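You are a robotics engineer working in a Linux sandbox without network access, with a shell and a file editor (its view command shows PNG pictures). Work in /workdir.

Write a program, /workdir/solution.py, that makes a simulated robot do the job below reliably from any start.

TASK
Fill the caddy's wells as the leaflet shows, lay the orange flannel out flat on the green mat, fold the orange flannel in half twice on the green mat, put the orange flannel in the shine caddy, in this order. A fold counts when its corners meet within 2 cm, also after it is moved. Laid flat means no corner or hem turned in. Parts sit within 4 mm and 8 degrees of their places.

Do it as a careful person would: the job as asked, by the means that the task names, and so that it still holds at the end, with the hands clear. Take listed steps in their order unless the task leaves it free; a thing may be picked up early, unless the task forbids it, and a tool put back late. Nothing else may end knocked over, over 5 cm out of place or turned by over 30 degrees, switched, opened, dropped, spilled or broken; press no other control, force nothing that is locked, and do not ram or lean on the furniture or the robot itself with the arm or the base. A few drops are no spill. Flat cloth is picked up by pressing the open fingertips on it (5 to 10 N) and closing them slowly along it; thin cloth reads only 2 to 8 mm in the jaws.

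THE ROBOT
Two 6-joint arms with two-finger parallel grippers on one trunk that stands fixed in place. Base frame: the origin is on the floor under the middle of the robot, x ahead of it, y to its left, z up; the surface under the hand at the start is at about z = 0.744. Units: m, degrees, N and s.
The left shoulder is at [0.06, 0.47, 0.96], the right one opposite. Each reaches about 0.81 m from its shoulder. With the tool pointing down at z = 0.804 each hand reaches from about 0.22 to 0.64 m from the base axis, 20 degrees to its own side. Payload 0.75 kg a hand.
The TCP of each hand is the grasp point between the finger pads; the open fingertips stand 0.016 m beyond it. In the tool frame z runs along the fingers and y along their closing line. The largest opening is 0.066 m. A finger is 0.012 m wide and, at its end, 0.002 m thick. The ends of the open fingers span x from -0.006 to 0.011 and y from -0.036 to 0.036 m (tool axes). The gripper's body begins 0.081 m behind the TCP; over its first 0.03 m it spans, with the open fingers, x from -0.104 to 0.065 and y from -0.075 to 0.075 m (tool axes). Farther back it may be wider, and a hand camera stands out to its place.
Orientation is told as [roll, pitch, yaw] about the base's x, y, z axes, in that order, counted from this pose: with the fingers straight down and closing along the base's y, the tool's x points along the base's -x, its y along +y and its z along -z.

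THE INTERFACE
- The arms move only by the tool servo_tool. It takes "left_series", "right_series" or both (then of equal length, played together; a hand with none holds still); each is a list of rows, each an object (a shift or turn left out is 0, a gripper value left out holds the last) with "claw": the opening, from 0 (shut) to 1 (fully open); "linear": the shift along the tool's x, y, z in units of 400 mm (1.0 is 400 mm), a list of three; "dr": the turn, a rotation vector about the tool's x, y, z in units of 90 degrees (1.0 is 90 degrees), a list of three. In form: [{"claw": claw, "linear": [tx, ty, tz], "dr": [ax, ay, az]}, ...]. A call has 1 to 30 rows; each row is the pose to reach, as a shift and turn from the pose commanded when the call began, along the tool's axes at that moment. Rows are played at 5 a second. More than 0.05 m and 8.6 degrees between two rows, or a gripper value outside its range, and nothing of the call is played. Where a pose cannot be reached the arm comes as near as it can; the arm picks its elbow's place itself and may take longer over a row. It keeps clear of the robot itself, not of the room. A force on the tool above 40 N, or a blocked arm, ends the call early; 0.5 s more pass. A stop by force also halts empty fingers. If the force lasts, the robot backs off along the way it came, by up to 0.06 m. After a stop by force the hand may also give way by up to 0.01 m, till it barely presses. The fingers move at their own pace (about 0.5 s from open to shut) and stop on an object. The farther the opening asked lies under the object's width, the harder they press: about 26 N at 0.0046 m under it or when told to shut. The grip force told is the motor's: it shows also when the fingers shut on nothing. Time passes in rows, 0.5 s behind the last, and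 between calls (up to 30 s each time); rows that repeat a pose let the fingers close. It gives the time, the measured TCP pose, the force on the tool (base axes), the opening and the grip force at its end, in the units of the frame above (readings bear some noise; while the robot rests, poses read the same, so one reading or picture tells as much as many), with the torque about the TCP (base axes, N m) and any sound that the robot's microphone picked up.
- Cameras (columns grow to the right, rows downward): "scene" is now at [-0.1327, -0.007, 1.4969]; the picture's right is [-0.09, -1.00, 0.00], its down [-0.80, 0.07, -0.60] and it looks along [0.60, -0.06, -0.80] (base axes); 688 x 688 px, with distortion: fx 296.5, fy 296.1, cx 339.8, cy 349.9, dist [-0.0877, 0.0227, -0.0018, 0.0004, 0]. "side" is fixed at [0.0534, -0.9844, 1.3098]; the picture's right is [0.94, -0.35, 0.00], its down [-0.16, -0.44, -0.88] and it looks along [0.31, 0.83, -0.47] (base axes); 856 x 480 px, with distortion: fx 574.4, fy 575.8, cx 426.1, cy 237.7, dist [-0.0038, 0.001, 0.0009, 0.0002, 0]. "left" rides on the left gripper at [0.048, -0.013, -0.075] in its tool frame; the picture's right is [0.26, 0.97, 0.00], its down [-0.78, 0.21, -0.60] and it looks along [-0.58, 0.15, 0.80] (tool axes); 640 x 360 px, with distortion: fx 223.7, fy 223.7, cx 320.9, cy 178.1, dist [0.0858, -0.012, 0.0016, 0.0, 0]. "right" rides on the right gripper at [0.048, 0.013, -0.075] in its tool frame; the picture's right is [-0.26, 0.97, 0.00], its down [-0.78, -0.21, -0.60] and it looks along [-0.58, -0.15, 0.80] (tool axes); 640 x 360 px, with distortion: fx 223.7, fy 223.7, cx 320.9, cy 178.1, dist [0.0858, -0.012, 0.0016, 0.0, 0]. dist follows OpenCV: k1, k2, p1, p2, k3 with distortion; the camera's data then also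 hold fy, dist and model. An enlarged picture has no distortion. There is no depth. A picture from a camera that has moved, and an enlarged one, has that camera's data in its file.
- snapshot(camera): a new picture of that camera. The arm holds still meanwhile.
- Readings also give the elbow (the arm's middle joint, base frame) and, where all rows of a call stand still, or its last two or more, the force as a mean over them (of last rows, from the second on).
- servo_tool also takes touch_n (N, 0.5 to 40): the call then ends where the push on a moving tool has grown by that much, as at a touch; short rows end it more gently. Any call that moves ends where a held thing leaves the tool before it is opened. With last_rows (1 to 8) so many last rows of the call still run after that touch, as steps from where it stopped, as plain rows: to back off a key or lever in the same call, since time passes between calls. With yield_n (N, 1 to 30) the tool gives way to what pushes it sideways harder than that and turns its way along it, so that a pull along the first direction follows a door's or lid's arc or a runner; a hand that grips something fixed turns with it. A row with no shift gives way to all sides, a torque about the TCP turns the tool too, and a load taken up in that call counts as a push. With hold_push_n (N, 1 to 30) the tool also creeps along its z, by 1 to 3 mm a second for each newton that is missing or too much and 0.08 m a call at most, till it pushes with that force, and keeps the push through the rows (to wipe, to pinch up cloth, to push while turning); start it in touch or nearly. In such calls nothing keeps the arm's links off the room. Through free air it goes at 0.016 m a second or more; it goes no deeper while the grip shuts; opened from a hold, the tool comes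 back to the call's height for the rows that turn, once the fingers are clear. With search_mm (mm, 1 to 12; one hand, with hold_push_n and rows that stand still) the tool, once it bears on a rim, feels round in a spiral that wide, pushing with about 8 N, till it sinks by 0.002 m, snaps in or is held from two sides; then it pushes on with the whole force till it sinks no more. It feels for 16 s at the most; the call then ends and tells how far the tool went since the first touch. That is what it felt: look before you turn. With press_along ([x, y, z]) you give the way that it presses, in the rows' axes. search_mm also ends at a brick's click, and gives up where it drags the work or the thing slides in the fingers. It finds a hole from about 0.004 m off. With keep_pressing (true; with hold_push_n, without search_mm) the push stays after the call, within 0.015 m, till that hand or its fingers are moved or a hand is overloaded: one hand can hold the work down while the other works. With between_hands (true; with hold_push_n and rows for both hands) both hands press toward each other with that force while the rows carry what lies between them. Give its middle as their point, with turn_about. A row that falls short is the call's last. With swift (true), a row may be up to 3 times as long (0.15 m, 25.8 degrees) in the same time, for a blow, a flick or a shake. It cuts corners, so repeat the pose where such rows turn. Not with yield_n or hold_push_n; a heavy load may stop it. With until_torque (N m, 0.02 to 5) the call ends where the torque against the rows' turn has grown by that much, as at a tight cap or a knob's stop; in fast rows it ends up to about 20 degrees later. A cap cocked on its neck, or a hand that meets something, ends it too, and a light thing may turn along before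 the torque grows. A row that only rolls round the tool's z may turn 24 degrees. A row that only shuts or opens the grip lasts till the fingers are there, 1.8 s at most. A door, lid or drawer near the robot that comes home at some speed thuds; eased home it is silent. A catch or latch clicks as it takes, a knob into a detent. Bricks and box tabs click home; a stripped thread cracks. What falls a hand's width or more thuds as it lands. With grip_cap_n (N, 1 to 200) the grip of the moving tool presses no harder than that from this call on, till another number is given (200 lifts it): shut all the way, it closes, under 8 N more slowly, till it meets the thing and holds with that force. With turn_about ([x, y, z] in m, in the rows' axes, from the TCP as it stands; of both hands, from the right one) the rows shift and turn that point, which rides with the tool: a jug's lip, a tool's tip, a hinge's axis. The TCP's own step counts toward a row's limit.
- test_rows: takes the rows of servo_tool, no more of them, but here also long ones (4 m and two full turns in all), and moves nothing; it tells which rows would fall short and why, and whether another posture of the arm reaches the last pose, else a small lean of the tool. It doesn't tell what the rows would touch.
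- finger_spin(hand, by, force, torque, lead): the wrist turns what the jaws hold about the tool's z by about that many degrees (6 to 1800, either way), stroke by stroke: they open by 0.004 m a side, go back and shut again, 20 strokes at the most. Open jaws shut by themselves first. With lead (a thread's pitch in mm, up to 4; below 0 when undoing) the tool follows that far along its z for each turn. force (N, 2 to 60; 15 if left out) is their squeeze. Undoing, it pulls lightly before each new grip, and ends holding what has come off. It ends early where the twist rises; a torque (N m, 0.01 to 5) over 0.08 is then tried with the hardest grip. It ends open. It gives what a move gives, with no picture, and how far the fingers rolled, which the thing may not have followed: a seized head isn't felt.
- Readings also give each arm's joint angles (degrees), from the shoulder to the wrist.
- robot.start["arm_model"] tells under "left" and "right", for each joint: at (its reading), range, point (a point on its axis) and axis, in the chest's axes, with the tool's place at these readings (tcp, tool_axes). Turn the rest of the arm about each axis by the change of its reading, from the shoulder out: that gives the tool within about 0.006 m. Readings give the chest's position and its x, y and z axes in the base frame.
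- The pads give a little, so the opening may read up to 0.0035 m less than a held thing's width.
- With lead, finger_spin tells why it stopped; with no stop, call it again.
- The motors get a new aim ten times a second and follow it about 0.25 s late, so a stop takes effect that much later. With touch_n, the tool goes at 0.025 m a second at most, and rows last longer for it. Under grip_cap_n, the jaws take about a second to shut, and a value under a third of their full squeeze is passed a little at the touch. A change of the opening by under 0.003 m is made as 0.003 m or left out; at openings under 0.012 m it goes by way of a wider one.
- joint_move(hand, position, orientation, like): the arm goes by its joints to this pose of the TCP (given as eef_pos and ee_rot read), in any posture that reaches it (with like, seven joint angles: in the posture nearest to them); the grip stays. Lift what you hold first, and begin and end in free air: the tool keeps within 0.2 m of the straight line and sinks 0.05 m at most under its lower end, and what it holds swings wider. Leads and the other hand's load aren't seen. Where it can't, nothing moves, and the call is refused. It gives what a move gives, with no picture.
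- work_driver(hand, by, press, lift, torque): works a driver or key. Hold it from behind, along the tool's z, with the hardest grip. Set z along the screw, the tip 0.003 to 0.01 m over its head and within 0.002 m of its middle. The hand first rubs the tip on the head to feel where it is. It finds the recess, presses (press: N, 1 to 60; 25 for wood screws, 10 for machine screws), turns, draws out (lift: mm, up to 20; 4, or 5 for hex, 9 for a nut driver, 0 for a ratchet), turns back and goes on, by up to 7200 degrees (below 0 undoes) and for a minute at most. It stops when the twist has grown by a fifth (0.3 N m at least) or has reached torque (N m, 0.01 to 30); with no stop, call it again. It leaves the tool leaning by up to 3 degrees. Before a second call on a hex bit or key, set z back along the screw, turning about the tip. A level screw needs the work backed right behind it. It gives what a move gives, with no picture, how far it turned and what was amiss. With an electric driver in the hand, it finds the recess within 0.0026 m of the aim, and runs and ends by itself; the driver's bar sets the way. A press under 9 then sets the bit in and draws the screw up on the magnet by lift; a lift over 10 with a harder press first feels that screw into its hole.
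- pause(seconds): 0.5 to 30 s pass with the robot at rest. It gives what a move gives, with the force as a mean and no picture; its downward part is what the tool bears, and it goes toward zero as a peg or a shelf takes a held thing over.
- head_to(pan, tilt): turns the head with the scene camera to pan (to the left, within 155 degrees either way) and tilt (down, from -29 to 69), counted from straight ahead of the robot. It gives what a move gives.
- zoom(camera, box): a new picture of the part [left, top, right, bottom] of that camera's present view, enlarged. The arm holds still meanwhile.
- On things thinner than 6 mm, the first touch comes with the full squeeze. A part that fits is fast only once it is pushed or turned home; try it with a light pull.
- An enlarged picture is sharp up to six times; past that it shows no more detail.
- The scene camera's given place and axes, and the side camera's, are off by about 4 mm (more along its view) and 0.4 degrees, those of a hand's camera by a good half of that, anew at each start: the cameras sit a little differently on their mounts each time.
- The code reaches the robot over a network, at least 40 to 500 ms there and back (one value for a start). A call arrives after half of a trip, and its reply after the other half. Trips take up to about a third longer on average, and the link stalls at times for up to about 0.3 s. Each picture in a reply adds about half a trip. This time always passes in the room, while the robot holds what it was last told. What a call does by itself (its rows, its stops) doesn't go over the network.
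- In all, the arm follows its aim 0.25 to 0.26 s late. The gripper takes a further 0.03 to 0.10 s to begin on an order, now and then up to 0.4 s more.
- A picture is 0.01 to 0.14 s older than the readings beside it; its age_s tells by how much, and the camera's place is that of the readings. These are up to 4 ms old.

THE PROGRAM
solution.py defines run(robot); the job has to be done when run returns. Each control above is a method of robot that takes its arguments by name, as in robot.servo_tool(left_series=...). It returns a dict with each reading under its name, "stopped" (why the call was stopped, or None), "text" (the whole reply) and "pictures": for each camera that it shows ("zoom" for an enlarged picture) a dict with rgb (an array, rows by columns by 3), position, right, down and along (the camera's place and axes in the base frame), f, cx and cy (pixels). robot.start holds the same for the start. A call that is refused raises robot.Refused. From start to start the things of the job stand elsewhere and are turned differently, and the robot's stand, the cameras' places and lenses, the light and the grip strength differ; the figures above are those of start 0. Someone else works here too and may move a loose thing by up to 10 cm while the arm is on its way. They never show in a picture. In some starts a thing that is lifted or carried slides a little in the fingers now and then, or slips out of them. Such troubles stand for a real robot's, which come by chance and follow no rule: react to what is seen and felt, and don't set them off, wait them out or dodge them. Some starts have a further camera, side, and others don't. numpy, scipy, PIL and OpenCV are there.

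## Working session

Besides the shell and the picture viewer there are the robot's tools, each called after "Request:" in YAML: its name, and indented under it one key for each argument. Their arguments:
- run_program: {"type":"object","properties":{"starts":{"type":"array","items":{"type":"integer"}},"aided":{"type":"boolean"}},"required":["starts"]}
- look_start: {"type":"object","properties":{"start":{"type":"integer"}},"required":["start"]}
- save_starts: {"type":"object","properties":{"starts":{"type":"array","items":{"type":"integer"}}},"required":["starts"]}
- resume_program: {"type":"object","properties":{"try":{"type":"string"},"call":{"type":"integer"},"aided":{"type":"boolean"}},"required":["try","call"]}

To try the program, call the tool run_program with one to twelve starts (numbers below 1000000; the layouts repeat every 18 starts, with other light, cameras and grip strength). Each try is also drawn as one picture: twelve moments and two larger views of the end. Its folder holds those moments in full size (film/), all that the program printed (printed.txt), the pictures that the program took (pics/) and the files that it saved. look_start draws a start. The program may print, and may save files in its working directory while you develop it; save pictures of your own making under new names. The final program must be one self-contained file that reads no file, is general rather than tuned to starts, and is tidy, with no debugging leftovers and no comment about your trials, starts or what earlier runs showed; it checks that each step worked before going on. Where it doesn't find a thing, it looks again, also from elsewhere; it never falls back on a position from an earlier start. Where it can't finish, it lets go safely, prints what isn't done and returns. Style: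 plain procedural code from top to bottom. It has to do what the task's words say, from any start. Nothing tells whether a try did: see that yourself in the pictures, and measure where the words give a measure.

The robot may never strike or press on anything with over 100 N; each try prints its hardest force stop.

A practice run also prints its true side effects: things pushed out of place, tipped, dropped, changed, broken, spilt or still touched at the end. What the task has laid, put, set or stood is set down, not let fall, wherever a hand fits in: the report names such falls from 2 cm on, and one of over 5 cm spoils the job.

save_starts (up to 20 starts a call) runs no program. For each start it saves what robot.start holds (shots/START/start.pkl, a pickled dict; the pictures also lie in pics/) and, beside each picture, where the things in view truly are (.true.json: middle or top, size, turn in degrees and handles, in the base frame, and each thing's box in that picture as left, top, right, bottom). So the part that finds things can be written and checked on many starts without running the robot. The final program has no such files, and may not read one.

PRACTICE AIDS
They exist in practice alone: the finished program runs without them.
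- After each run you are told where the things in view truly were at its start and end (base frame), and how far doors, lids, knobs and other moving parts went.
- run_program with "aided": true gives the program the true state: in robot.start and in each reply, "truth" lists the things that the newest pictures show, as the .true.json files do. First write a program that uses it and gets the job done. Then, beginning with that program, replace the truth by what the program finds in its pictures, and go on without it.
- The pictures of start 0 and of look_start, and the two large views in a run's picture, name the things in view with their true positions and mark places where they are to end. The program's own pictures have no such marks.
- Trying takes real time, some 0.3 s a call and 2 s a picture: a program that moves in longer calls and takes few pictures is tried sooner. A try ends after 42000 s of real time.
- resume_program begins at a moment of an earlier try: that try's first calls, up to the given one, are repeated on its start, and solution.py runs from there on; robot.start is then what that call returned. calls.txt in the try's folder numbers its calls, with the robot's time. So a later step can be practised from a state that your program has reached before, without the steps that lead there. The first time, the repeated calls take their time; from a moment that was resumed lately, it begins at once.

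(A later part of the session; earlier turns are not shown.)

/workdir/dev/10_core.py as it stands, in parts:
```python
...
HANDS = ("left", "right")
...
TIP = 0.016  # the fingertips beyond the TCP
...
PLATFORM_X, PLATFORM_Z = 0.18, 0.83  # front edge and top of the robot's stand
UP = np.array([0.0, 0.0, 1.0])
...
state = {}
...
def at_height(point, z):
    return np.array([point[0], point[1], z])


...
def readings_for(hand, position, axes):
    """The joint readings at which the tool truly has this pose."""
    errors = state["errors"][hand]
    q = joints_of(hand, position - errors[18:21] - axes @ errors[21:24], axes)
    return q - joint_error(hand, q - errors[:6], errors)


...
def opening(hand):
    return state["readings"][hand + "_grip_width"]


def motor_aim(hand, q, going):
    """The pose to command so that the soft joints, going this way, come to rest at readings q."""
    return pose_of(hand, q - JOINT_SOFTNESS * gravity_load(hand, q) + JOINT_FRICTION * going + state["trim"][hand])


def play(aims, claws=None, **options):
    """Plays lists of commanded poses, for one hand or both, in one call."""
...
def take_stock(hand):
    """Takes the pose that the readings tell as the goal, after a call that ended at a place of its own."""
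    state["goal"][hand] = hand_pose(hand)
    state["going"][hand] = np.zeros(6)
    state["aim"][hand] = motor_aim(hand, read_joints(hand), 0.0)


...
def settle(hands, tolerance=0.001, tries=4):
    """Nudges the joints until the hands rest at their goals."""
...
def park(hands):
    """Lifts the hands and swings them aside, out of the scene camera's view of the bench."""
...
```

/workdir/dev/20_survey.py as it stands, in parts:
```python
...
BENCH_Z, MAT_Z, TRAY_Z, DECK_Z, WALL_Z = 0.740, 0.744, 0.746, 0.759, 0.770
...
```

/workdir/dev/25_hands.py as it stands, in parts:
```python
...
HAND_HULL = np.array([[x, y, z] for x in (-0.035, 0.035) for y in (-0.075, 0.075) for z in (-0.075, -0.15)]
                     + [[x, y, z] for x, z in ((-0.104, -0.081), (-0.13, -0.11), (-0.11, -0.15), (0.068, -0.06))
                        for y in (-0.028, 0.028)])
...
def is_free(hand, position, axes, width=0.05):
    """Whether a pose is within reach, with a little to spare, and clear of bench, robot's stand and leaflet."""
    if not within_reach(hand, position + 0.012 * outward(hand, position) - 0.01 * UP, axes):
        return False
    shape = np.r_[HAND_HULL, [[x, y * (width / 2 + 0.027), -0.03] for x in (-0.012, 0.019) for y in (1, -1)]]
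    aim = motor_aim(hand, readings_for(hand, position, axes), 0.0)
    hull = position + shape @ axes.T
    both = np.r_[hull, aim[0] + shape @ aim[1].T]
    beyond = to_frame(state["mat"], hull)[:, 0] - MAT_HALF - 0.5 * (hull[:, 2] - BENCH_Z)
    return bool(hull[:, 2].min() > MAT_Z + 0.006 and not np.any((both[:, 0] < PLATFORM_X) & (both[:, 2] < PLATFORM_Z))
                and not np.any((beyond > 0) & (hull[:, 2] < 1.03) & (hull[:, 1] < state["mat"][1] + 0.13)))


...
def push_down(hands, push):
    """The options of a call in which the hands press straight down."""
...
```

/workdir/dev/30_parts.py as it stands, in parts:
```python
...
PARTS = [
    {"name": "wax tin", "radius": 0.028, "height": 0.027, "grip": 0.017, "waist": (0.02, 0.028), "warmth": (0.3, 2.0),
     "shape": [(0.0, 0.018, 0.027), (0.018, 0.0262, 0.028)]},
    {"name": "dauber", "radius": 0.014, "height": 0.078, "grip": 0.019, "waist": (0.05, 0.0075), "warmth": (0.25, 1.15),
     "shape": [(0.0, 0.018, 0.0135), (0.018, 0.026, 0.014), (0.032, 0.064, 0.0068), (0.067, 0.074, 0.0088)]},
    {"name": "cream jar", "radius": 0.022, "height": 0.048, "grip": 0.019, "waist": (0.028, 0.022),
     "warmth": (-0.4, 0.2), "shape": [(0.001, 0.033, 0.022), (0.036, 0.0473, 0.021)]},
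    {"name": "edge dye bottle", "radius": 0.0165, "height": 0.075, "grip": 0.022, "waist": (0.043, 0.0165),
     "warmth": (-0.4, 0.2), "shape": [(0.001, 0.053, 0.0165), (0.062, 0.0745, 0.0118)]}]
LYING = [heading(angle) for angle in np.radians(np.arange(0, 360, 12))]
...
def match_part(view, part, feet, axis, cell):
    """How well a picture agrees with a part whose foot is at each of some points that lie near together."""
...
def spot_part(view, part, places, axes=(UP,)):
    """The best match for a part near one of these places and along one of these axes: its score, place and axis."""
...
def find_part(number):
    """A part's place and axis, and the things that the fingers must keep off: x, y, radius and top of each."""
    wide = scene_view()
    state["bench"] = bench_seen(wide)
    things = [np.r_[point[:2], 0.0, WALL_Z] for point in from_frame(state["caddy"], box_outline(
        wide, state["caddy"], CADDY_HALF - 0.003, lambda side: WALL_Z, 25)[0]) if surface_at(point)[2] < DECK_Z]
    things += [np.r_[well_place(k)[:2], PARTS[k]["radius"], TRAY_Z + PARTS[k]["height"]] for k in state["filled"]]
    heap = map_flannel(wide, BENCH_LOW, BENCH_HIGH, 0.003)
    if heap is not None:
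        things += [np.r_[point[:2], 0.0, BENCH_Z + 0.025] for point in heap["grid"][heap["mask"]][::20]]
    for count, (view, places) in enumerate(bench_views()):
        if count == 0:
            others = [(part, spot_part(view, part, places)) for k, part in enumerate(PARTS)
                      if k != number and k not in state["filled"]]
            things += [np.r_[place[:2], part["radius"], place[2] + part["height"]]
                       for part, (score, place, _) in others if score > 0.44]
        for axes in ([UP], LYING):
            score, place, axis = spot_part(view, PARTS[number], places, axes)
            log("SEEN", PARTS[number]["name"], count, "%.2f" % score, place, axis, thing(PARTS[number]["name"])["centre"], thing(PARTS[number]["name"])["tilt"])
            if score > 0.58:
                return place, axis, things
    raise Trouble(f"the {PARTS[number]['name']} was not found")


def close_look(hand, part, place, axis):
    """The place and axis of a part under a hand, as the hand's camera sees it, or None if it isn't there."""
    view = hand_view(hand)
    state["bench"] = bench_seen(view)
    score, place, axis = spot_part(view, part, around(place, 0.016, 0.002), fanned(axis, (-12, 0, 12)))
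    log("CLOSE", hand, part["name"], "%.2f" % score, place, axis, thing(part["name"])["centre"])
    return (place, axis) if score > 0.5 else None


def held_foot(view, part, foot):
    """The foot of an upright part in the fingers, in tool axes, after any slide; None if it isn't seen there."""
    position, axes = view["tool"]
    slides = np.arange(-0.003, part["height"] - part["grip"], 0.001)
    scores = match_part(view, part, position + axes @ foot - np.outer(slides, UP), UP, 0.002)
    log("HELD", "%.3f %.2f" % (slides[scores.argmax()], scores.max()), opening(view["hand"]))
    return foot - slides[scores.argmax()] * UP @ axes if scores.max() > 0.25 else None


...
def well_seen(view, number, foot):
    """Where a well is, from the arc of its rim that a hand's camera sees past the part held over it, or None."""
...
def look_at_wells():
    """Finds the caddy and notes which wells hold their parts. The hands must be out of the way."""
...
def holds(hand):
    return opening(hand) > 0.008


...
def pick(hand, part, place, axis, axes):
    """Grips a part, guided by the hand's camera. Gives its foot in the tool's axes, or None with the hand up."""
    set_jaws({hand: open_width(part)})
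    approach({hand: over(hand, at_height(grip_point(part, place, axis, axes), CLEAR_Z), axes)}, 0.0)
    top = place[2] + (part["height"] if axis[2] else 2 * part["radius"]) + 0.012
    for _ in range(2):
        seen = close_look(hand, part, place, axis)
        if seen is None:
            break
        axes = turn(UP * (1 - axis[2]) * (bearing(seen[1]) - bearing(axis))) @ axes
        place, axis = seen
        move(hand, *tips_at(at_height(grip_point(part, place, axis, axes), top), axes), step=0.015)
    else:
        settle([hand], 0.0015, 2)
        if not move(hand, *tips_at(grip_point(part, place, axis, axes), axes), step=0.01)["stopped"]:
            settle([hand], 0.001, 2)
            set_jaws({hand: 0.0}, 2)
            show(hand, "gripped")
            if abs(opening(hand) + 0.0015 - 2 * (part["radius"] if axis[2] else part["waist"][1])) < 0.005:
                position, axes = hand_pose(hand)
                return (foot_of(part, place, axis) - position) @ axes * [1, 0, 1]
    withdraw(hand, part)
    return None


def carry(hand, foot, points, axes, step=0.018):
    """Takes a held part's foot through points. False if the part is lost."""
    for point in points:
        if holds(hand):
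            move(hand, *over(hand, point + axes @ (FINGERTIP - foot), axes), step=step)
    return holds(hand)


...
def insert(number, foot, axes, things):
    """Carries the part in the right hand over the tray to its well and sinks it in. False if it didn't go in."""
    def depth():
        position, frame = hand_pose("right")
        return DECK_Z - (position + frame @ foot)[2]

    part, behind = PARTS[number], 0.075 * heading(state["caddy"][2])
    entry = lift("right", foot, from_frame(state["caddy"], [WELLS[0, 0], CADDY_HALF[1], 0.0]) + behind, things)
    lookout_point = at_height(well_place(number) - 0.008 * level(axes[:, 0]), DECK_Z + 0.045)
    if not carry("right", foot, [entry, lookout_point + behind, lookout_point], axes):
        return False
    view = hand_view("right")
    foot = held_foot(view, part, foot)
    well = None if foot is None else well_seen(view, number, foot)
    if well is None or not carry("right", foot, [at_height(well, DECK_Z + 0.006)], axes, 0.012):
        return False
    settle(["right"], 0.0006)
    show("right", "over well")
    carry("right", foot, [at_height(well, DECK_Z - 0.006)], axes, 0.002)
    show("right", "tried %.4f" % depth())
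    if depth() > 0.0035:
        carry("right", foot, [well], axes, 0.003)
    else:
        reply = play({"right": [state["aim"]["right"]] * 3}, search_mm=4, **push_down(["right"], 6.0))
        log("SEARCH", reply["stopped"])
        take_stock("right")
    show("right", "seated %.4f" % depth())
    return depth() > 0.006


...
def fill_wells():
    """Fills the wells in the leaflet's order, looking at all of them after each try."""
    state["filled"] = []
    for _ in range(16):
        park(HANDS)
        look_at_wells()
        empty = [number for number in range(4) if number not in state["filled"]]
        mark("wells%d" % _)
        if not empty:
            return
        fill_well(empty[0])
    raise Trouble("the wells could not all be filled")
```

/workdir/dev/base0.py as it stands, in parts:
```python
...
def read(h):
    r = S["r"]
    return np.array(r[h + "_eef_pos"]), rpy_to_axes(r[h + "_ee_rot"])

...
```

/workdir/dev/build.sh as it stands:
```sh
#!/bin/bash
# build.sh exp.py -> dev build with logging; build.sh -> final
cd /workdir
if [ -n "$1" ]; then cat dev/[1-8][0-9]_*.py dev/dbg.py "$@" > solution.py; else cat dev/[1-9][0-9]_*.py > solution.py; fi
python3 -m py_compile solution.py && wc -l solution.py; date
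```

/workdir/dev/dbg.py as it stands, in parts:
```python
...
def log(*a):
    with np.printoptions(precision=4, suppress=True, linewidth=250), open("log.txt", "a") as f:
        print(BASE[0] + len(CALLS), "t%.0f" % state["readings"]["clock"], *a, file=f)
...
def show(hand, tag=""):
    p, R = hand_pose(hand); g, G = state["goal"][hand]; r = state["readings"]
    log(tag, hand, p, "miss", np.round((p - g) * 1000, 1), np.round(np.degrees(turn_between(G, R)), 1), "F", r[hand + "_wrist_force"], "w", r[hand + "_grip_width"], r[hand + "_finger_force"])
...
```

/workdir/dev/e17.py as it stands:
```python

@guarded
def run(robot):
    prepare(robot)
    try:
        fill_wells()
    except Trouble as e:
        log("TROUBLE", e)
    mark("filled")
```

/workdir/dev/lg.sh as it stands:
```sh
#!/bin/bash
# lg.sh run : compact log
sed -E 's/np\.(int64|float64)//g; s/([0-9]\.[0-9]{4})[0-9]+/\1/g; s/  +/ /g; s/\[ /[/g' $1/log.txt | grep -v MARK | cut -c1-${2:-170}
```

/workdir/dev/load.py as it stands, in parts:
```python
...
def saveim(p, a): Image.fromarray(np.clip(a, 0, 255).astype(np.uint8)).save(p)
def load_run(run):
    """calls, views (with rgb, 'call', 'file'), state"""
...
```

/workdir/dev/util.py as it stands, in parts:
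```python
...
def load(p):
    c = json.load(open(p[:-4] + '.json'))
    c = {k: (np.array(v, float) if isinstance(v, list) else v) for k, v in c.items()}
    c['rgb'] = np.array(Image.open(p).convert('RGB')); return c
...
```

```bash
cd /workdir && dev/lg.sh runs/028_start14 150 | grep -n "" | sed -n '14,48p'; cat dev/load.py; cat dev/crops.py | head -40
```

```text
14:49 t71 over well right [0.2304 -0.1731 0.7973] miss [-0.5 0.7 0.8] [-0.1 0.3 0.1] F [-4.5, -6.8, 1.4] w 0.054 33.2
15:50 t73 tried 0.0076 right [0.2302 -0.1739 0.7829] miss [-0.8 -0.1 -1.6] [-0.4 0.4 0.1] F [0.4, 2.0, 2.5] w 0.054 33.0
16:51 t74 seated 0.0127 right [0.2302 -0.1736 0.7778] miss [-0.8 0.2 0.3] [-0.3 0.5 0.1] F [-1.4, -1.2, 10.1] w 0.054 33.3
17:57 t83 WELLS [0] [('0.51', array([-1., -1.])), ('0.18', array([-6., 4.])), ('0.14', array([-9., 9.])), ('0.10', array([5., -8.]))]
18:59 t83 SEEN dauber 0 0.48 [0.2202 0.3177 0.74 ] [0. 0. 1.] [0.225, 0.315, 0.779] 0
19:59 t83 SEEN dauber 0 0.42 [0.6453 -0.0879 0.74 ] [0.1392 0.9903 0. ] [0.225, 0.315, 0.779] 0
20:60 t83 SEEN dauber 1 0.33 [0.2214 -0.138 0.759 ] [0. 0. 1.] [0.225, 0.315, 0.779] 0
21:60 t83 SEEN dauber 1 0.42 [0.2371 -0.3554 0.759 ] [0.829 -0.5592 0. ] [0.225, 0.315, 0.779] 0
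22:62 t116 SEEN dauber 2 0.37 [0.2696 0.4144 0.74 ] [0. 0. 1.] [0.225, 0.315, 0.779] 0
23:62 t116 SEEN dauber 2 0.25 [0.3663 0.5238 0.74 ] [0.9703 -0.2419 0. ] [0.225, 0.315, 0.779] 0
24:64 t120 SEEN dauber 3 0.72 [0.2231 0.3171 0.74 ] [0. 0. 1.] [0.225, 0.315, 0.779] 0
25:64 t120 WELL GRIP -0.1396 54.2181
26:67 t124 CLOSE left dauber 0.80 [0.2224 0.3167 0.74 ] [0. 0. 1.] [0.225, 0.315, 0.779]
27:69 t125 CLOSE left dauber 0.78 [0.2226 0.3167 0.74 ] [0. 0. 1.] [0.225, 0.315, 0.779]
28:74 t131 gripped left [0.2229 0.3169 0.7941] miss [-0.2 0.3 -1.1] [0. 0.1 -0.3] F [1.6, -0.8, 1.9] w 0.0136 32.9
29:80 t139 WELLS [0] [('0.51', array([-1., -1.])), ('0.17', array([-5., 4.])), ('0.13', array([-9., 9.])), ('0.10', array([5., -8.]))]
30:82 t139 SEEN dauber 0 0.51 [0.221 0.3183 0.74 ] [0. 0. 1.] [0.226, 0.316, 0.779] 0
31:82 t139 SEEN dauber 0 0.42 [0.6457 -0.088 0.74 ] [0.1045 0.9945 0. ] [0.226, 0.316, 0.779] 0
32:83 t139 SEEN dauber 1 0.32 [0.2215 -0.1382 0.759 ] [0. 0. 1.] [0.226, 0.316, 0.779] 0
33:83 t139 SEEN dauber 1 0.42 [0.237 -0.3555 0.759 ] [0.829 -0.5592 0. ] [0.226, 0.316, 0.779] 0
34:85 t172 SEEN dauber 2 0.34 [0.2769 0.4199 0.74 ] [0. 0. 1.] [0.226, 0.316, 0.779] 0
35:85 t172 SEEN dauber 2 0.22 [0.3666 0.5008 0.74 ] [0.9397 -0.342 0. ] [0.226, 0.316, 0.779] 0
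36:87 t176 SEEN dauber 3 0.71 [0.2239 0.3177 0.74 ] [0. 0. 1.] [0.226, 0.316, 0.779] 0
37:87 t176 WELL GRIP -0.1396 54.2076
38:90 t179 CLOSE left dauber 0.77 [0.2232 0.3172 0.74 ] [0. 0. 1.] [0.226, 0.316, 0.779]
39:92 t180 CLOSE left dauber 0.76 [0.2233 0.3174 0.74 ] [0. 0. 1.] [0.226, 0.316, 0.779]
40:97 t187 gripped left [0.2259 0.3174 0.7903] miss [1.1 -0.5 1.9] [-0.4 -0.1 -0.1] F [-1.3, -0.1, 19.8] w 0.0138 31.4
41:103 t195 WELLS [0] [('0.51', array([-1., -1.])), ('0.16', array([-5., 4.])), ('0.13', array([-9., 9.])), ('0.11', array([5., -8.]))]
42:105 t195 SEEN dauber 0 0.53 [0.2223 0.3191 0.74 ] [0. 0. 1.] [0.228, 0.317, 0.779] 0
43:105 t195 SEEN dauber 0 0.42 [0.6453 -0.0878 0.74 ] [0.1392 0.9903 0. ] [0.228, 0.317, 0.779] 0
44:106 t195 SEEN dauber 1 0.32 [0.2216 -0.1381 0.759 ] [0. 0. 1.] [0.228, 0.317, 0.779] 0
45:106 t195 SEEN dauber 1 0.42 [0.237 -0.3554 0.759 ] [0.829 -0.5592 0. ] [0.228, 0.317, 0.779] 0
46:108 t227 SEEN dauber 2 0.35 [0.2764 0.4206 0.74 ] [0. 0. 1.] [0.228, 0.317, 0.779] 0
47:108 t227 SEEN dauber 2 0.23 [0.3655 0.501 0.74 ] [0.9397 -0.342 0. ] [0.228, 0.317, 0.779] 0
48:110 t232 SEEN dauber 3 0.70 [0.2256 0.3191 0.74 ] [0. 0. 1.] [0.228, 0.317, 0.779] 0
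import glob, pickle, json, os, sys
for _f in sorted(glob.glob('/workdir/dev/[1-8][0-9]_*.py')): exec(compile(open(_f).read(), _f, 'exec'))
from PIL import Image
np.set_printoptions(precision=4, suppress=True, linewidth=220)
def saveim(p, a): Image.fromarray(np.clip(a, 0, 255).astype(np.uint8)).save(p)
def load_run(run):
    """calls, views (with rgb, 'call', 'file'), state"""
    calls, views, st = pickle.load(open(run + '/log.pkl', 'rb'))
    fs = [f for f in sorted(glob.glob(run + '/pics/*.png'), key=lambda f: int(os.path.basename(f).split('_')[0])) if not os.path.basename(f).startswith('000')]
    out = []; fs = fs[len(fs) - len(views):]
    for (k, v), f in zip(views, fs):
        v = dict(v); v['rgb'] = np.array(Image.open(f).convert('RGB')); v['call'] = k; v['file'] = f; v.pop('colours', None); out.append(v)
    assert len(fs) == len(views), (len(fs), len(views))
    return calls, out, st
def truth_of(start):
    return {t['name']: t for t in json.load(open(f'/workdir/shots/{start % 18}/pics/000_scene.true.json'))['things']}
def num(run): return int(run.rstrip('/').split('start')[-1])
def tool_view(v):
    return placed(v, v['mount'][0], v['mount'][1])
def replay_aims(calls):
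    """commanded pose per hand after each call (valid while no stops)"""
    aim={}; out=[]
    for name,args,rep in calls:
        if name=='joint_move':
            aim[args['hand']]=(np.array(args['position']),Rotation.from_euler('xyz',args['orientation'],degrees=True).as_matrix()@FINGERS_DOWN)
        if name=='servo_tool':
            for h in HANDS:
                if h+'_series' in args and h in aim:
                    r=args[h+'_series'][-1]; p,R=aim[h]
                    aim[h]=(p+R@np.array(r.get('linear',[0,0,0]))*.4, R@turn(np.array(r.get('dr',[0,0,0]))*math.pi/2))
                    if rep['stopped'] or 'hold_push_n' in args: aim.pop(h)
        out.append(dict(aim))
    return out
def rep_pose(rep,h):
    return np.array(rep[h+'_eef_pos']),Rotation.from_euler('xyz',rep[h+'_ee_rot'],degrees=True).as_matrix()@FINGERS_DOWN
def jac(h,q):
    p,R=pose_of(h,q); J=np.zeros((6,6))
    for i in range(6):
        p2,R2=pose_of(h,q+np.eye(6)[i]*1e-5); J[:3,i]=(p2-p)/1e-5; J[3:,i]=turn_between(R,R2)/1e-5
    return J
exec(open('/workdir/dev/load.py').read())
from PIL import ImageDraw
# crops of each part in every view: crops.py kind name runs...
kind, name = sys.argv[1], sys.argv[2]
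tiles=[]
for run in sys.argv[3:]:
    calls, views, st = load_run(run); state.update(st)
    t0=truth_of(num(run)); off=np.r_[st['mat'][:2]-t0['green mat']['top'][:2],0]
    last=None
    for v in views:
        if (kind=='hand')!=('hand' in v) or (kind!='hand' and 'dist' in v and np.any(v['dist'])): continue
        for nm in name.split(','):
            t=v['truth'].get(nm) or t0[nm]; c=np.array(t['centre'])+off
            d=np.linalg.norm(c-v['position'])
            if kind=='hand' and d>0.23: continue
            p=project(v,c); r=v['f']*0.055/d
            h,w=v['rgb'].shape[:2]
            if not(0<p[0]<w and 0<p[1]<h): continue
            key=(nm,tuple(np.round(p/6)),round(r/3))
            if kind!='hand' and any(k==(run,nm,tuple(np.round(c,2))) for k,_ in tiles): continue
            if key==last: continue
            last=key
            im=Image.fromarray(v['rgb']).crop([int(a) for a in (p[0]-r,p[1]-r,p[0]+r,p[1]+r)]).resize((160,160),Image.BICUBIC)
            ImageDraw.Draw(im).text((2,0),'%d:%d %s'%(num(run),v['call'],v.get('hand','')[:1]),fill=(255,255,0))
            tiles.append(((run,nm,tuple(np.round(c,2))),im))
cols=10; W=Image.new('RGB',(160*cols,160*(-(-len(tiles)//cols))))
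for i,(k,im) in enumerate(tiles): W.paste(im,(160*(i%cols),160*(i//cols)))
W.save('/workdir/pics/m.png'); print(len(tiles))
```

```bash
cd /workdir && cat > dev/t26.py <<'E'
exec(open('/workdir/dev/load.py').read())
calls, views, st = load_run('runs/028_start14'); state.update(st)
import re
for i,(n,a,r) in enumerate(calls):
    t=r.get('text','')
    if 'out of reach' in t or 'short' in t:
        print(i+1,n,r['left_eef_pos'],r['left_ee_rot'],r['right_eef_pos'],r['right_ee_rot'], [l for l in t.split('\n') if 'reach' in l or 'short' in l][0][:400])
for i in (73,96,119,140,141,142,143,144,145):
    r=calls[i][2]; print(i+1, r['left_eef_pos'],r['left_ee_rot'])
tiles=[]
for run,cs in (('028_start14',(163,264,214,44)),('028_start12',(90,120,150,180)),('028_start35',(92,226,258,174)),('028_start22',(42,))):
    calls, views, st = load_run('runs/'+run)
    for v in views:
        if v['call'] in cs and 'hand' in v: tiles.append(cv2.resize(v['rgb'][:,120:520],(400,360)))
while len(tiles)%4: tiles.append(0*tiles[0])
saveim('pics/m.png',np.concatenate([np.concatenate(tiles[i:i+4],1) for i in range(0,len(tiles),4)]))
E
python3 dev/t26.py
```

```text
73 servo_tool [0.2271, 0.3062, 0.7929] [0.0, -1.8, -35.1] [0.2888, -0.6293, 1.0573] [1.3, 0.7, -33.0] left hand out of reach, approached as far as the arm can: row 6 (row 6: the arm would meet the robot's body; short by 0.004 m and 0.0 degrees)
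96 servo_tool [0.2289, 0.3075, 0.786] [-0.1, -2.0, -34.5] [0.2886, -0.6294, 1.058] [1.3, 0.6, -33.1] left hand out of reach, approached as far as the arm can: row 7 (row 7: the arm would meet the robot's body; short by 0.006 m and 0.0 degrees)
119 servo_tool [0.2304, 0.3091, 0.7925] [0.4, -1.8, -43.7] [0.2886, -0.6294, 1.0584] [1.3, 0.5, -33.1] left hand out of reach, approached as far as the arm can: row 6 (row 6: the arm would meet the robot's body; short by 0.005 m and 0.0 degrees)
74 [0.2269, 0.3065, 0.7918] [0.0, -1.7, -35.4]
97 [0.23, 0.3071, 0.788] [-0.3, -2.3, -34.6]
120 [0.2299, 0.3096, 0.7915] [0.2, -1.7, -43.2]
141 [0.236, 0.3117, 0.8098] [-1.8, -2.2, 6.7]
142 [0.324, -0.0286, 0.8103] [0.4, -2.8, -63.2]
143 [0.3235, -0.0284, 0.8013] [0.3, -2.5, -63.3]
144 [0.323, -0.0283, 0.7774] [0.3, -2.5, -63.3]
145 [0.3213, -0.0274, 0.7729] [0.5, -2.0, -63.6]
146 [0.323, -0.0293, 0.8322] [0.5, -2.5, -63.5]
```

View /workdir/pics/m.png

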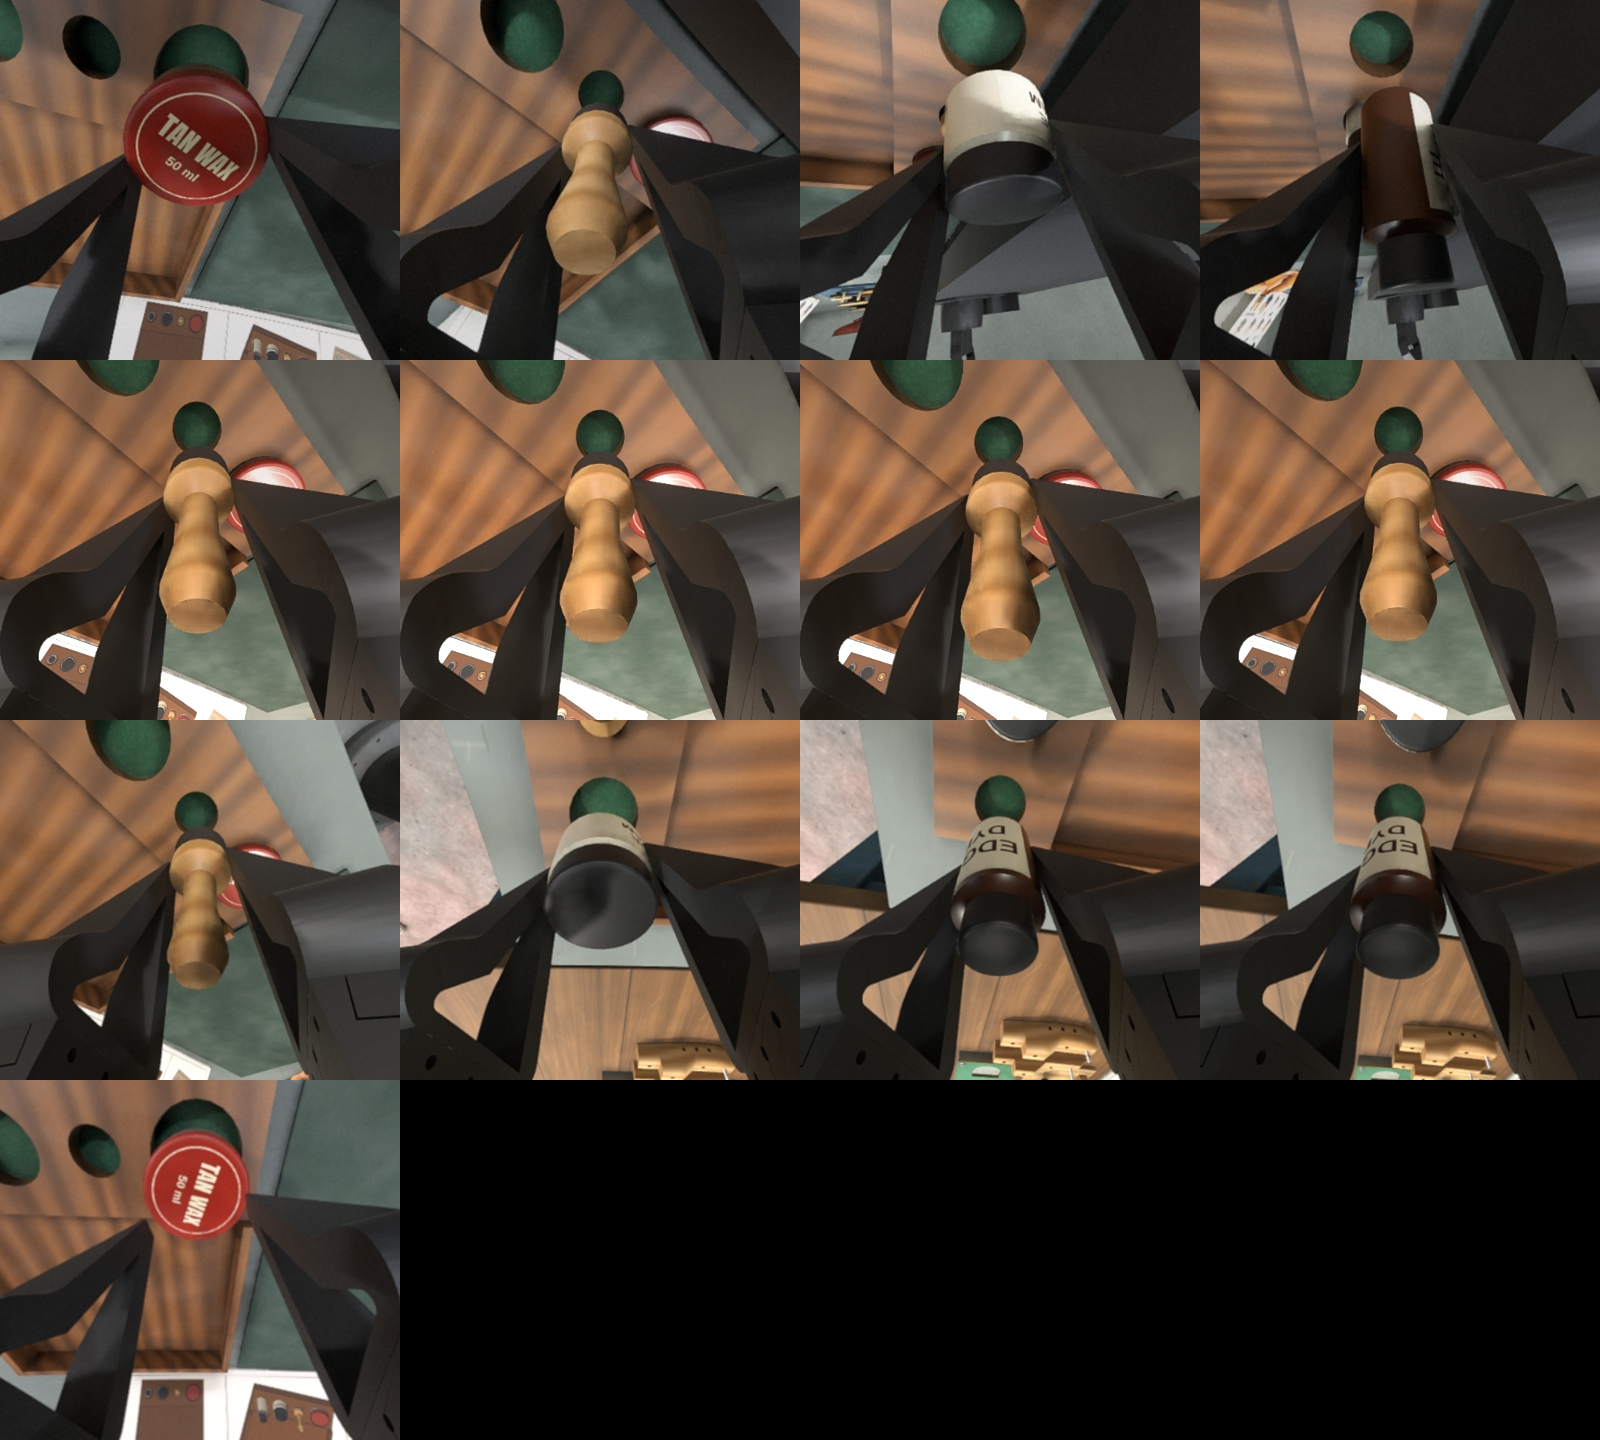

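```bash
cd /workdir && python3 - <<'E'
p='dev/30_parts.py'; s=open(p).read()
def rep(a,b):
    global s
    assert s.count(a)==1,(a,s.count(a)); s=s.replace(a,b)
rep('"grip": 0.017','"grip": 0.008'); rep('"height": 0.078, "grip": 0.019','"height": 0.078, "grip": 0.010')
rep('"height": 0.048, "grip": 0.019','"height": 0.048, "grip": 0.010'); rep('"grip": 0.022','"grip": 0.011')
rep('''        for axes in ([UP], LYING):
            score, place, axis = spot_part(view, PARTS[number], places, axes)
''','''        for place in state["tried"]:
            places = places[np.linalg.norm(places - place, axis=1) > 0.02]
        for axes, spacing, least in (([UP], 1, 0.47), (LYING, 3, 0.58)):
            score, place, axis = spot_part(view, PARTS[number], places[::spacing], axes)
''')
rep('''            if score > 0.58:
                return place, axis, things''','''            if score > least:
                return place, axis, things''')
rep('''    return (place, axis) if score > 0.5 else None''','''    return (place, axis) if score > 0.56 else None''')
rep('''    """The foot of an upright part in the fingers, in tool axes, after any slide; None if it isn't seen there."""
    position, axes = view["tool"]
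    slides = np.arange(-0.003, part["height"] - part["grip"], 0.001)
    scores = match_part(view, part, position + axes @ foot - np.outer(slides, UP), UP, 0.002)
    log("HELD", "%.3f %.2f" % (slides[scores.argmax()], scores.max()), opening(view["hand"]))
    return foot - slides[scores.argmax()] * UP @ axes if scores.max() > 0.25 else None
''','''    """The foot of an upright part in the fingers, in tool axes, after any slide that the hand's camera shows."""
    position, axes = view["tool"]
    slides = np.arange(-0.003, 0.025, 0.001)
    scores = match_part(view, part, position + axes @ foot - np.outer(slides, UP), UP, 0.003)
    log("HELD", "%.3f %.2f %.2f" % (slides[scores.argmax()], scores.max(), scores[:7].max()), opening(view["hand"]))
    return foot - slides[scores.argmax()] * UP @ axes * (scores.max() > max(0.3, scores[:7].max() + 0.1))
''')
rep('''        if seen is None:
            break
''','''        if seen is None:
            state["tried"].append(place)
            break
''')
rep('''    well = None if foot is None else well_seen(view, number, foot)
    if well is None or not carry("right", foot, [at_height(well, DECK_Z + 0.006)], axes, 0.012):
        return False
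    settle(["right"], 0.0006)
    show("right", "over well")
    carry("right", foot, [at_height(well, DECK_Z - 0.006)], axes, 0.002)
    show("right", "tried %.4f" % depth())
    if depth() > 0.0035:
        carry("right", foot, [well], axes, 0.003)
    else:
        reply = play({"right": [state["aim"]["right"]] * 3}, search_mm=4, **push_down(["right"], 6.0))
        log("SEARCH", reply["stopped"])
        take_stock("right")
    show("right", "seated %.4f" % depth())
    return depth() > 0.006
''','''    well = well_seen(view, number, foot)
    if well is None or not carry("right", foot, [at_height(well, DECK_Z + 0.005)], axes, 0.012):
        return False
    settle(["right"], 0.0006)
    show("right", "over well")
    for feeling in ({}, {"search_mm": 4}):
        if holds("right") and depth() < 0.005:
            play({"right": [state["aim"]["right"]] * 6}, **feeling, **push_down(["right"], 4.0))
            show("right", "seated %d %.4f" % (len(feeling), depth()))
            take_stock("right")
    return depth() > 0.005
''')
rep('''    state["filled"] = []
    for _ in range(16):
        park(HANDS)
        look_at_wells()
        empty = [number for number in range(4) if number not in state["filled"]]
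''','''    state["filled"], empty = [], None
    for _ in range(16):
        park(HANDS)
        look_at_wells()
        before, empty = empty, [number for number in range(4) if number not in state["filled"]]
        if empty != before:
            state["tried"] = []
''')
open(p,'w').write(s)
p='dev/25_hands.py'; s=open(p).read()
rep('''    shape = np.r_[HAND_HULL, [[x, y * (width / 2 + 0.027), -0.03] for x in (-0.012, 0.019) for y in (1, -1)]]
    aim = motor_aim(hand, readings_for(hand, position, axes), 0.0)
    hull = position + shape @ axes.T
    both = np.r_[hull, aim[0] + shape @ aim[1].T]
''','''    fingers = [[x * (0.008 + 0.3 * rise), y * (width / 2 + 0.004 + 0.55 * rise), TIP - rise]
               for rise in np.arange(0.036, 0.08, 0.006) for x in (1, -1) for y in (1, -1)]
    shape = np.r_[HAND_HULL, fingers]
    aim = motor_aim(hand, readings_for(hand, position, axes), 0.0)
    hull = position + shape @ axes.T
    both = np.r_[hull, aim[0] + shape @ aim[1].T]
''')
rep("(both[:, 2] < PLATFORM_Z))","(both[:, 2] < PLATFORM_Z + 0.005))")
open(p,'w').write(s)
E
dev/build.sh dev/_cache.py dev/e17.py
```

```text
1847 solution.py
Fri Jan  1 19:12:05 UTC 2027
```

Request:
run_program:
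  starts: [22,26,14,12]
  aided: true

```text
start 22: the program ran to its end; ended at 329 s after 199 calls; force stops 0; side effects: none; picture: runs/029_start22/film.png
truly, at the start (base frame, m): wax tin middle [0.343, 0.172, 0.753], turned 34.0 degrees; dauber middle [0.35, 0.304, 0.779], turned 171.0 degrees; cream jar middle [0.47, 0.357, 0.764], turned -118.0 degrees; edge dye bottle middle [0.453, 0.156, 0.777], turned -59.0 degrees; orange flannel middle [0.635, 0.193, 0.757], its own corners [[0.657, 0.172, 0.741], [0.649, 0.104, 0.758], [0.65, 0.091, 0.761], [0.579, 0.271, 0.741]], 29% lying open; green mat top [0.495, -0.135, 0.744], turned -90.0 degrees; caddy top [0.525, -0.46, 0.746], turned -90.0 degrees; steel shank middle [0.43, 0.473, 0.76], turned 0.0 degrees; heel dowel middle [0.522, 0.475, 0.769], turned 0.0 degrees; heel dowel middle [0.567, 0.475, 0.769], turned 0.0 degrees; rubber top piece middle [0.394, 0.535, 0.762], turned 0.0 degrees; cork filler middle [0.497, 0.536, 0.76], turned 0.0 degrees
truly, at the end (base frame, m): wax tin middle [0.38, -0.38, 0.759], turned -20.0 degrees; dauber middle [0.38, -0.445, 0.785], turned 148.0 degrees; cream jar middle [0.365, 0.031, 0.766], turned 170.0 degrees; edge dye bottle middle [0.453, 0.156, 0.777], turned -59.0 degrees; orange flannel middle [0.635, 0.193, 0.757], its own corners [[0.657, 0.172, 0.741], [0.649, 0.104, 0.758], [0.65, 0.091, 0.761], [0.579, 0.271, 0.741]], 29% lying open; green mat top [0.495, -0.135, 0.744], turned -90.0 degrees; caddy top [0.523, -0.463, 0.746], turned -90.0 degrees; dark heel lift middle [0.394, 0.623, 0.761], turned 0.0 degrees; rubber top piece middle [0.394, 0.535, 0.762], turned 0.0 degrees; steel shank middle [0.43, 0.473, 0.76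], turned 0.0 degrees; dark heel lift middle [0.494, 0.623, 0.761], turned 0.0 degrees; cork filler middle [0.497, 0.536, 0.76], turned 0.0 degrees; leather sole middle [0.495, 0.723, 0.768], turned 0.0 degrees; parts board middle [0.495, 0.615, 0.756], turned -90.0 degrees; shine caddy middle [0.483, -0.463, 0.756], turned -90.0 degrees; heel dowel middle [0.522, 0.475, 0.769], turned 0.0 degrees

start 26: the program ran to its end; ended at 414 s after 236 calls; force stops 0; side effects: none; picture: runs/029_start26/film.png
truly, at the start (base frame, m): wax tin middle [0.316, 0.468, 0.753], turned -174.0 degrees; dauber middle [0.309, 0.185, 0.779], turned -164.0 degrees; cream jar middle [0.394, 0.195, 0.764], turned 44.0 degrees; edge dye bottle middle [0.406, 0.272, 0.777], turned 138.0 degrees; orange flannel middle [0.556, 0.331, 0.755], its own corners [[0.589, 0.317, 0.741], [0.557, 0.23, 0.743], [0.543, 0.22, 0.741], [0.475, 0.381, 0.741]], 39% lying open; green mat top [0.445, -0.035, 0.744], turned -90.0 degrees; caddy top [0.475, -0.36, 0.746], turned -90.0 degrees
truly, at the end (base frame, m): wax tin middle [0.307, -0.268, 0.759], turned 96.0 degrees; dauber middle [0.306, -0.33, 0.785], turned -177.0 degrees; cream jar middle [0.306, -0.387, 0.77], turned 73.0 degrees; edge dye bottle middle [0.304, -0.446, 0.783], turned 119.0 degrees; orange flannel middle [0.556, 0.331, 0.755], its own corners [[0.589, 0.317, 0.741], [0.557, 0.23, 0.743], [0.543, 0.22, 0.741], [0.475, 0.381, 0.741]], 39% lying open; green mat top [0.445, -0.035, 0.744], turned -90.0 degrees; caddy top [0.448, -0.352, 0.746], turned -91.0 degrees; rubber top piece middle [0.344, 0.635, 0.762], turned 0.0 degrees; steel shank middle [0.38, 0.573, 0.76], turned 0.0 degrees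; dark heel lift middle [0.344, 0.723, 0.761], turned 0.0 degrees; cork filler middle [0.447, 0.636, 0.76], turned 0.0 degrees; heel dowel middle [0.472, 0.575, 0.769], turned 0.0 degrees; dark heel lift middle [0.444, 0.723, 0.761], turned 0.0 degrees; parts board middle [0.445, 0.715, 0.756], turned -90.0 degrees; heel dowel middle [0.517, 0.575, 0.769], turned 0.0 degrees; leather sole middle [0.445, 0.823, 0.768], turned 0.0 degrees

start 14: the program ran to its end; ended at 228 s after 121 calls; force stops 0; side effects: none; picture: runs/029_start14/film.png
truly, at the start (base frame, m): wax tin middle [0.238, 0.553, 0.753], turned 164.0 degrees; dauber middle [0.225, 0.315, 0.779], turned -136.0 degrees; cream jar middle [0.325, 0.525, 0.764], turned -42.0 degrees; edge dye bottle middle [0.285, 0.388, 0.777], turned -92.0 degrees; orange flannel middle [0.476, 0.44, 0.755], its own corners [[0.515, 0.427, 0.741], [0.477, 0.344, 0.741], [0.482, 0.336, 0.743], [0.403, 0.479, 0.742]], 37% lying open; green mat top [0.345, 0.065, 0.744], turned -90.0 degrees; caddy top [0.375, -0.26, 0.746], turned -90.0 degrees; shine caddy middle [0.335, -0.26, 0.756], turned -90.0 degrees; leaflet middle [0.627, -0.01, 0.873], turned -94.0 degrees; heel dowel middle [0.372, 0.675, 0.769], turned 0.0 degrees; heel dowel middle [0.417, 0.675, 0.769], turned 0.0 degrees; steel shank middle [0.28, 0.673, 0.76], turned 0.0 degrees; cork filler middle [0.347, 0.736, 0.76], turned 0.0 degrees
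truly, at the end (base frame, m): wax tin middle [0.233, -0.131, 0.769], turned 55.0 degrees; dauber middle [0.301, -0.299, 0.763], turned -82.0 degrees; cream jar middle [0.325, 0.525, 0.764], turned -42.0 degrees; edge dye bottle middle [0.285, 0.388, 0.777], turned -92.0 degrees; orange flannel middle [0.476, 0.44, 0.755], its own corners [[0.515, 0.427, 0.741], [0.477, 0.344, 0.741], [0.482, 0.336, 0.743], [0.403, 0.479, 0.742]], 37% lying open; green mat top [0.345, 0.065, 0.744], turned -90.0 degrees; caddy top [0.362, -0.269, 0.746], turned -90.0 degrees; shine caddy middle [0.322, -0.27, 0.756], turned -90.0 degrees; steel shank middle [0.28, 0.673, 0.76], turned 0.0 degrees; heel dowel middle [0.372, 0.675, 0.769], turned 0.0 degrees; rubber top piece middle [0.244, 0.735, 0.762], turned 0.0 degrees; heel dowel middle [0.417, 0.675, 0.769], turned 0.0 degrees; cork filler middle [0.347, 0.736, 0.76], turned 0.0 degrees; toe plate middle [0.441, 0.735, 0.761], turned 0.0 degrees; dark heel lift middle [0.244, 0.823, 0.761], turned 0.0 degrees; dark heel lift middle [0.344, 0.823, 0.761], turned 0.0 degrees

start 12: the program ran to its end; ended at 602 s after 331 calls; force stops 0; side effects: none; picture: runs/029_start12/film.png
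truly, at the start (base frame, m): wax tin middle [0.24, 0.217, 0.753], turned 143.0 degrees; dauber middle [0.265, 0.424, 0.779], turned 169.0 degrees; cream jar middle [0.317, 0.267, 0.764], turned -90.0 degrees; edge dye bottle middle [0.333, 0.174, 0.777], turned -100.0 degrees; orange flannel middle [0.496, 0.279, 0.756], its own corners [[0.525, 0.268, 0.741], [0.498, 0.177, 0.741], [0.547, 0.194, 0.744], [0.43, 0.31, 0.741]], 29% lying open; green mat top [0.395, -0.085, 0.744], turned -90.0 degrees; caddy top [0.425, -0.41, 0.746], turned -90.0 degrees; steel shank middle [0.33, 0.523, 0.76], turned 0.0 degrees; heel dowel middle [0.423, 0.525, 0.769], turned 0.0 degrees; heel dowel middle [0.468, 0.525, 0.769], turned 0.0 degrees; cork filler middle [0.397, 0.586, 0.76], turned 0.0 degrees; rubber top piece middle [0.294, 0.585, 0.762], turned 0.0 degrees
truly, at the end (base frame, m): wax tin middle [0.278, -0.331, 0.759], turned 15.0 degrees; dauber middle [0.277, -0.392, 0.785], turned 129.0 degrees; cream jar middle [0.279, -0.449, 0.77], turned -90.0 degrees; edge dye bottle middle [0.28, -0.508, 0.783], turned 106.0 degrees; orange flannel middle [0.496, 0.279, 0.756], its own corners [[0.525, 0.268, 0.741], [0.498, 0.177, 0.741], [0.547, 0.194, 0.744], [0.43, 0.31, 0.741]], 29% lying open; green mat top [0.395, -0.085, 0.744], turned -90.0 degrees; caddy top [0.421, -0.41, 0.746], turned -89.0 degrees; rubber top piece middle [0.294, 0.585, 0.762], turned 0.0 degrees; dark heel lift middle [0.294, 0.673, 0.761], turned 0.0 degrees; dark heel lift middle [0.394, 0.673, 0.761], turned 0.0 degrees; cork filler middle [0.397, 0.586, 0.76], turned 0.0 degrees; steel shank middle [0.33, 0.523, 0.76], turned 0.0 degrees; parts board middle [0.395, 0.665, 0.756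], turned -90.0 degrees; heel dowel middle [0.423, 0.525, 0.769], turned 0.0 degrees; leather sole middle [0.395, 0.773, 0.768], turned 0.0 degrees; heel dowel middle [0.468, 0.525, 0.769], turned 0.0 degrees
```

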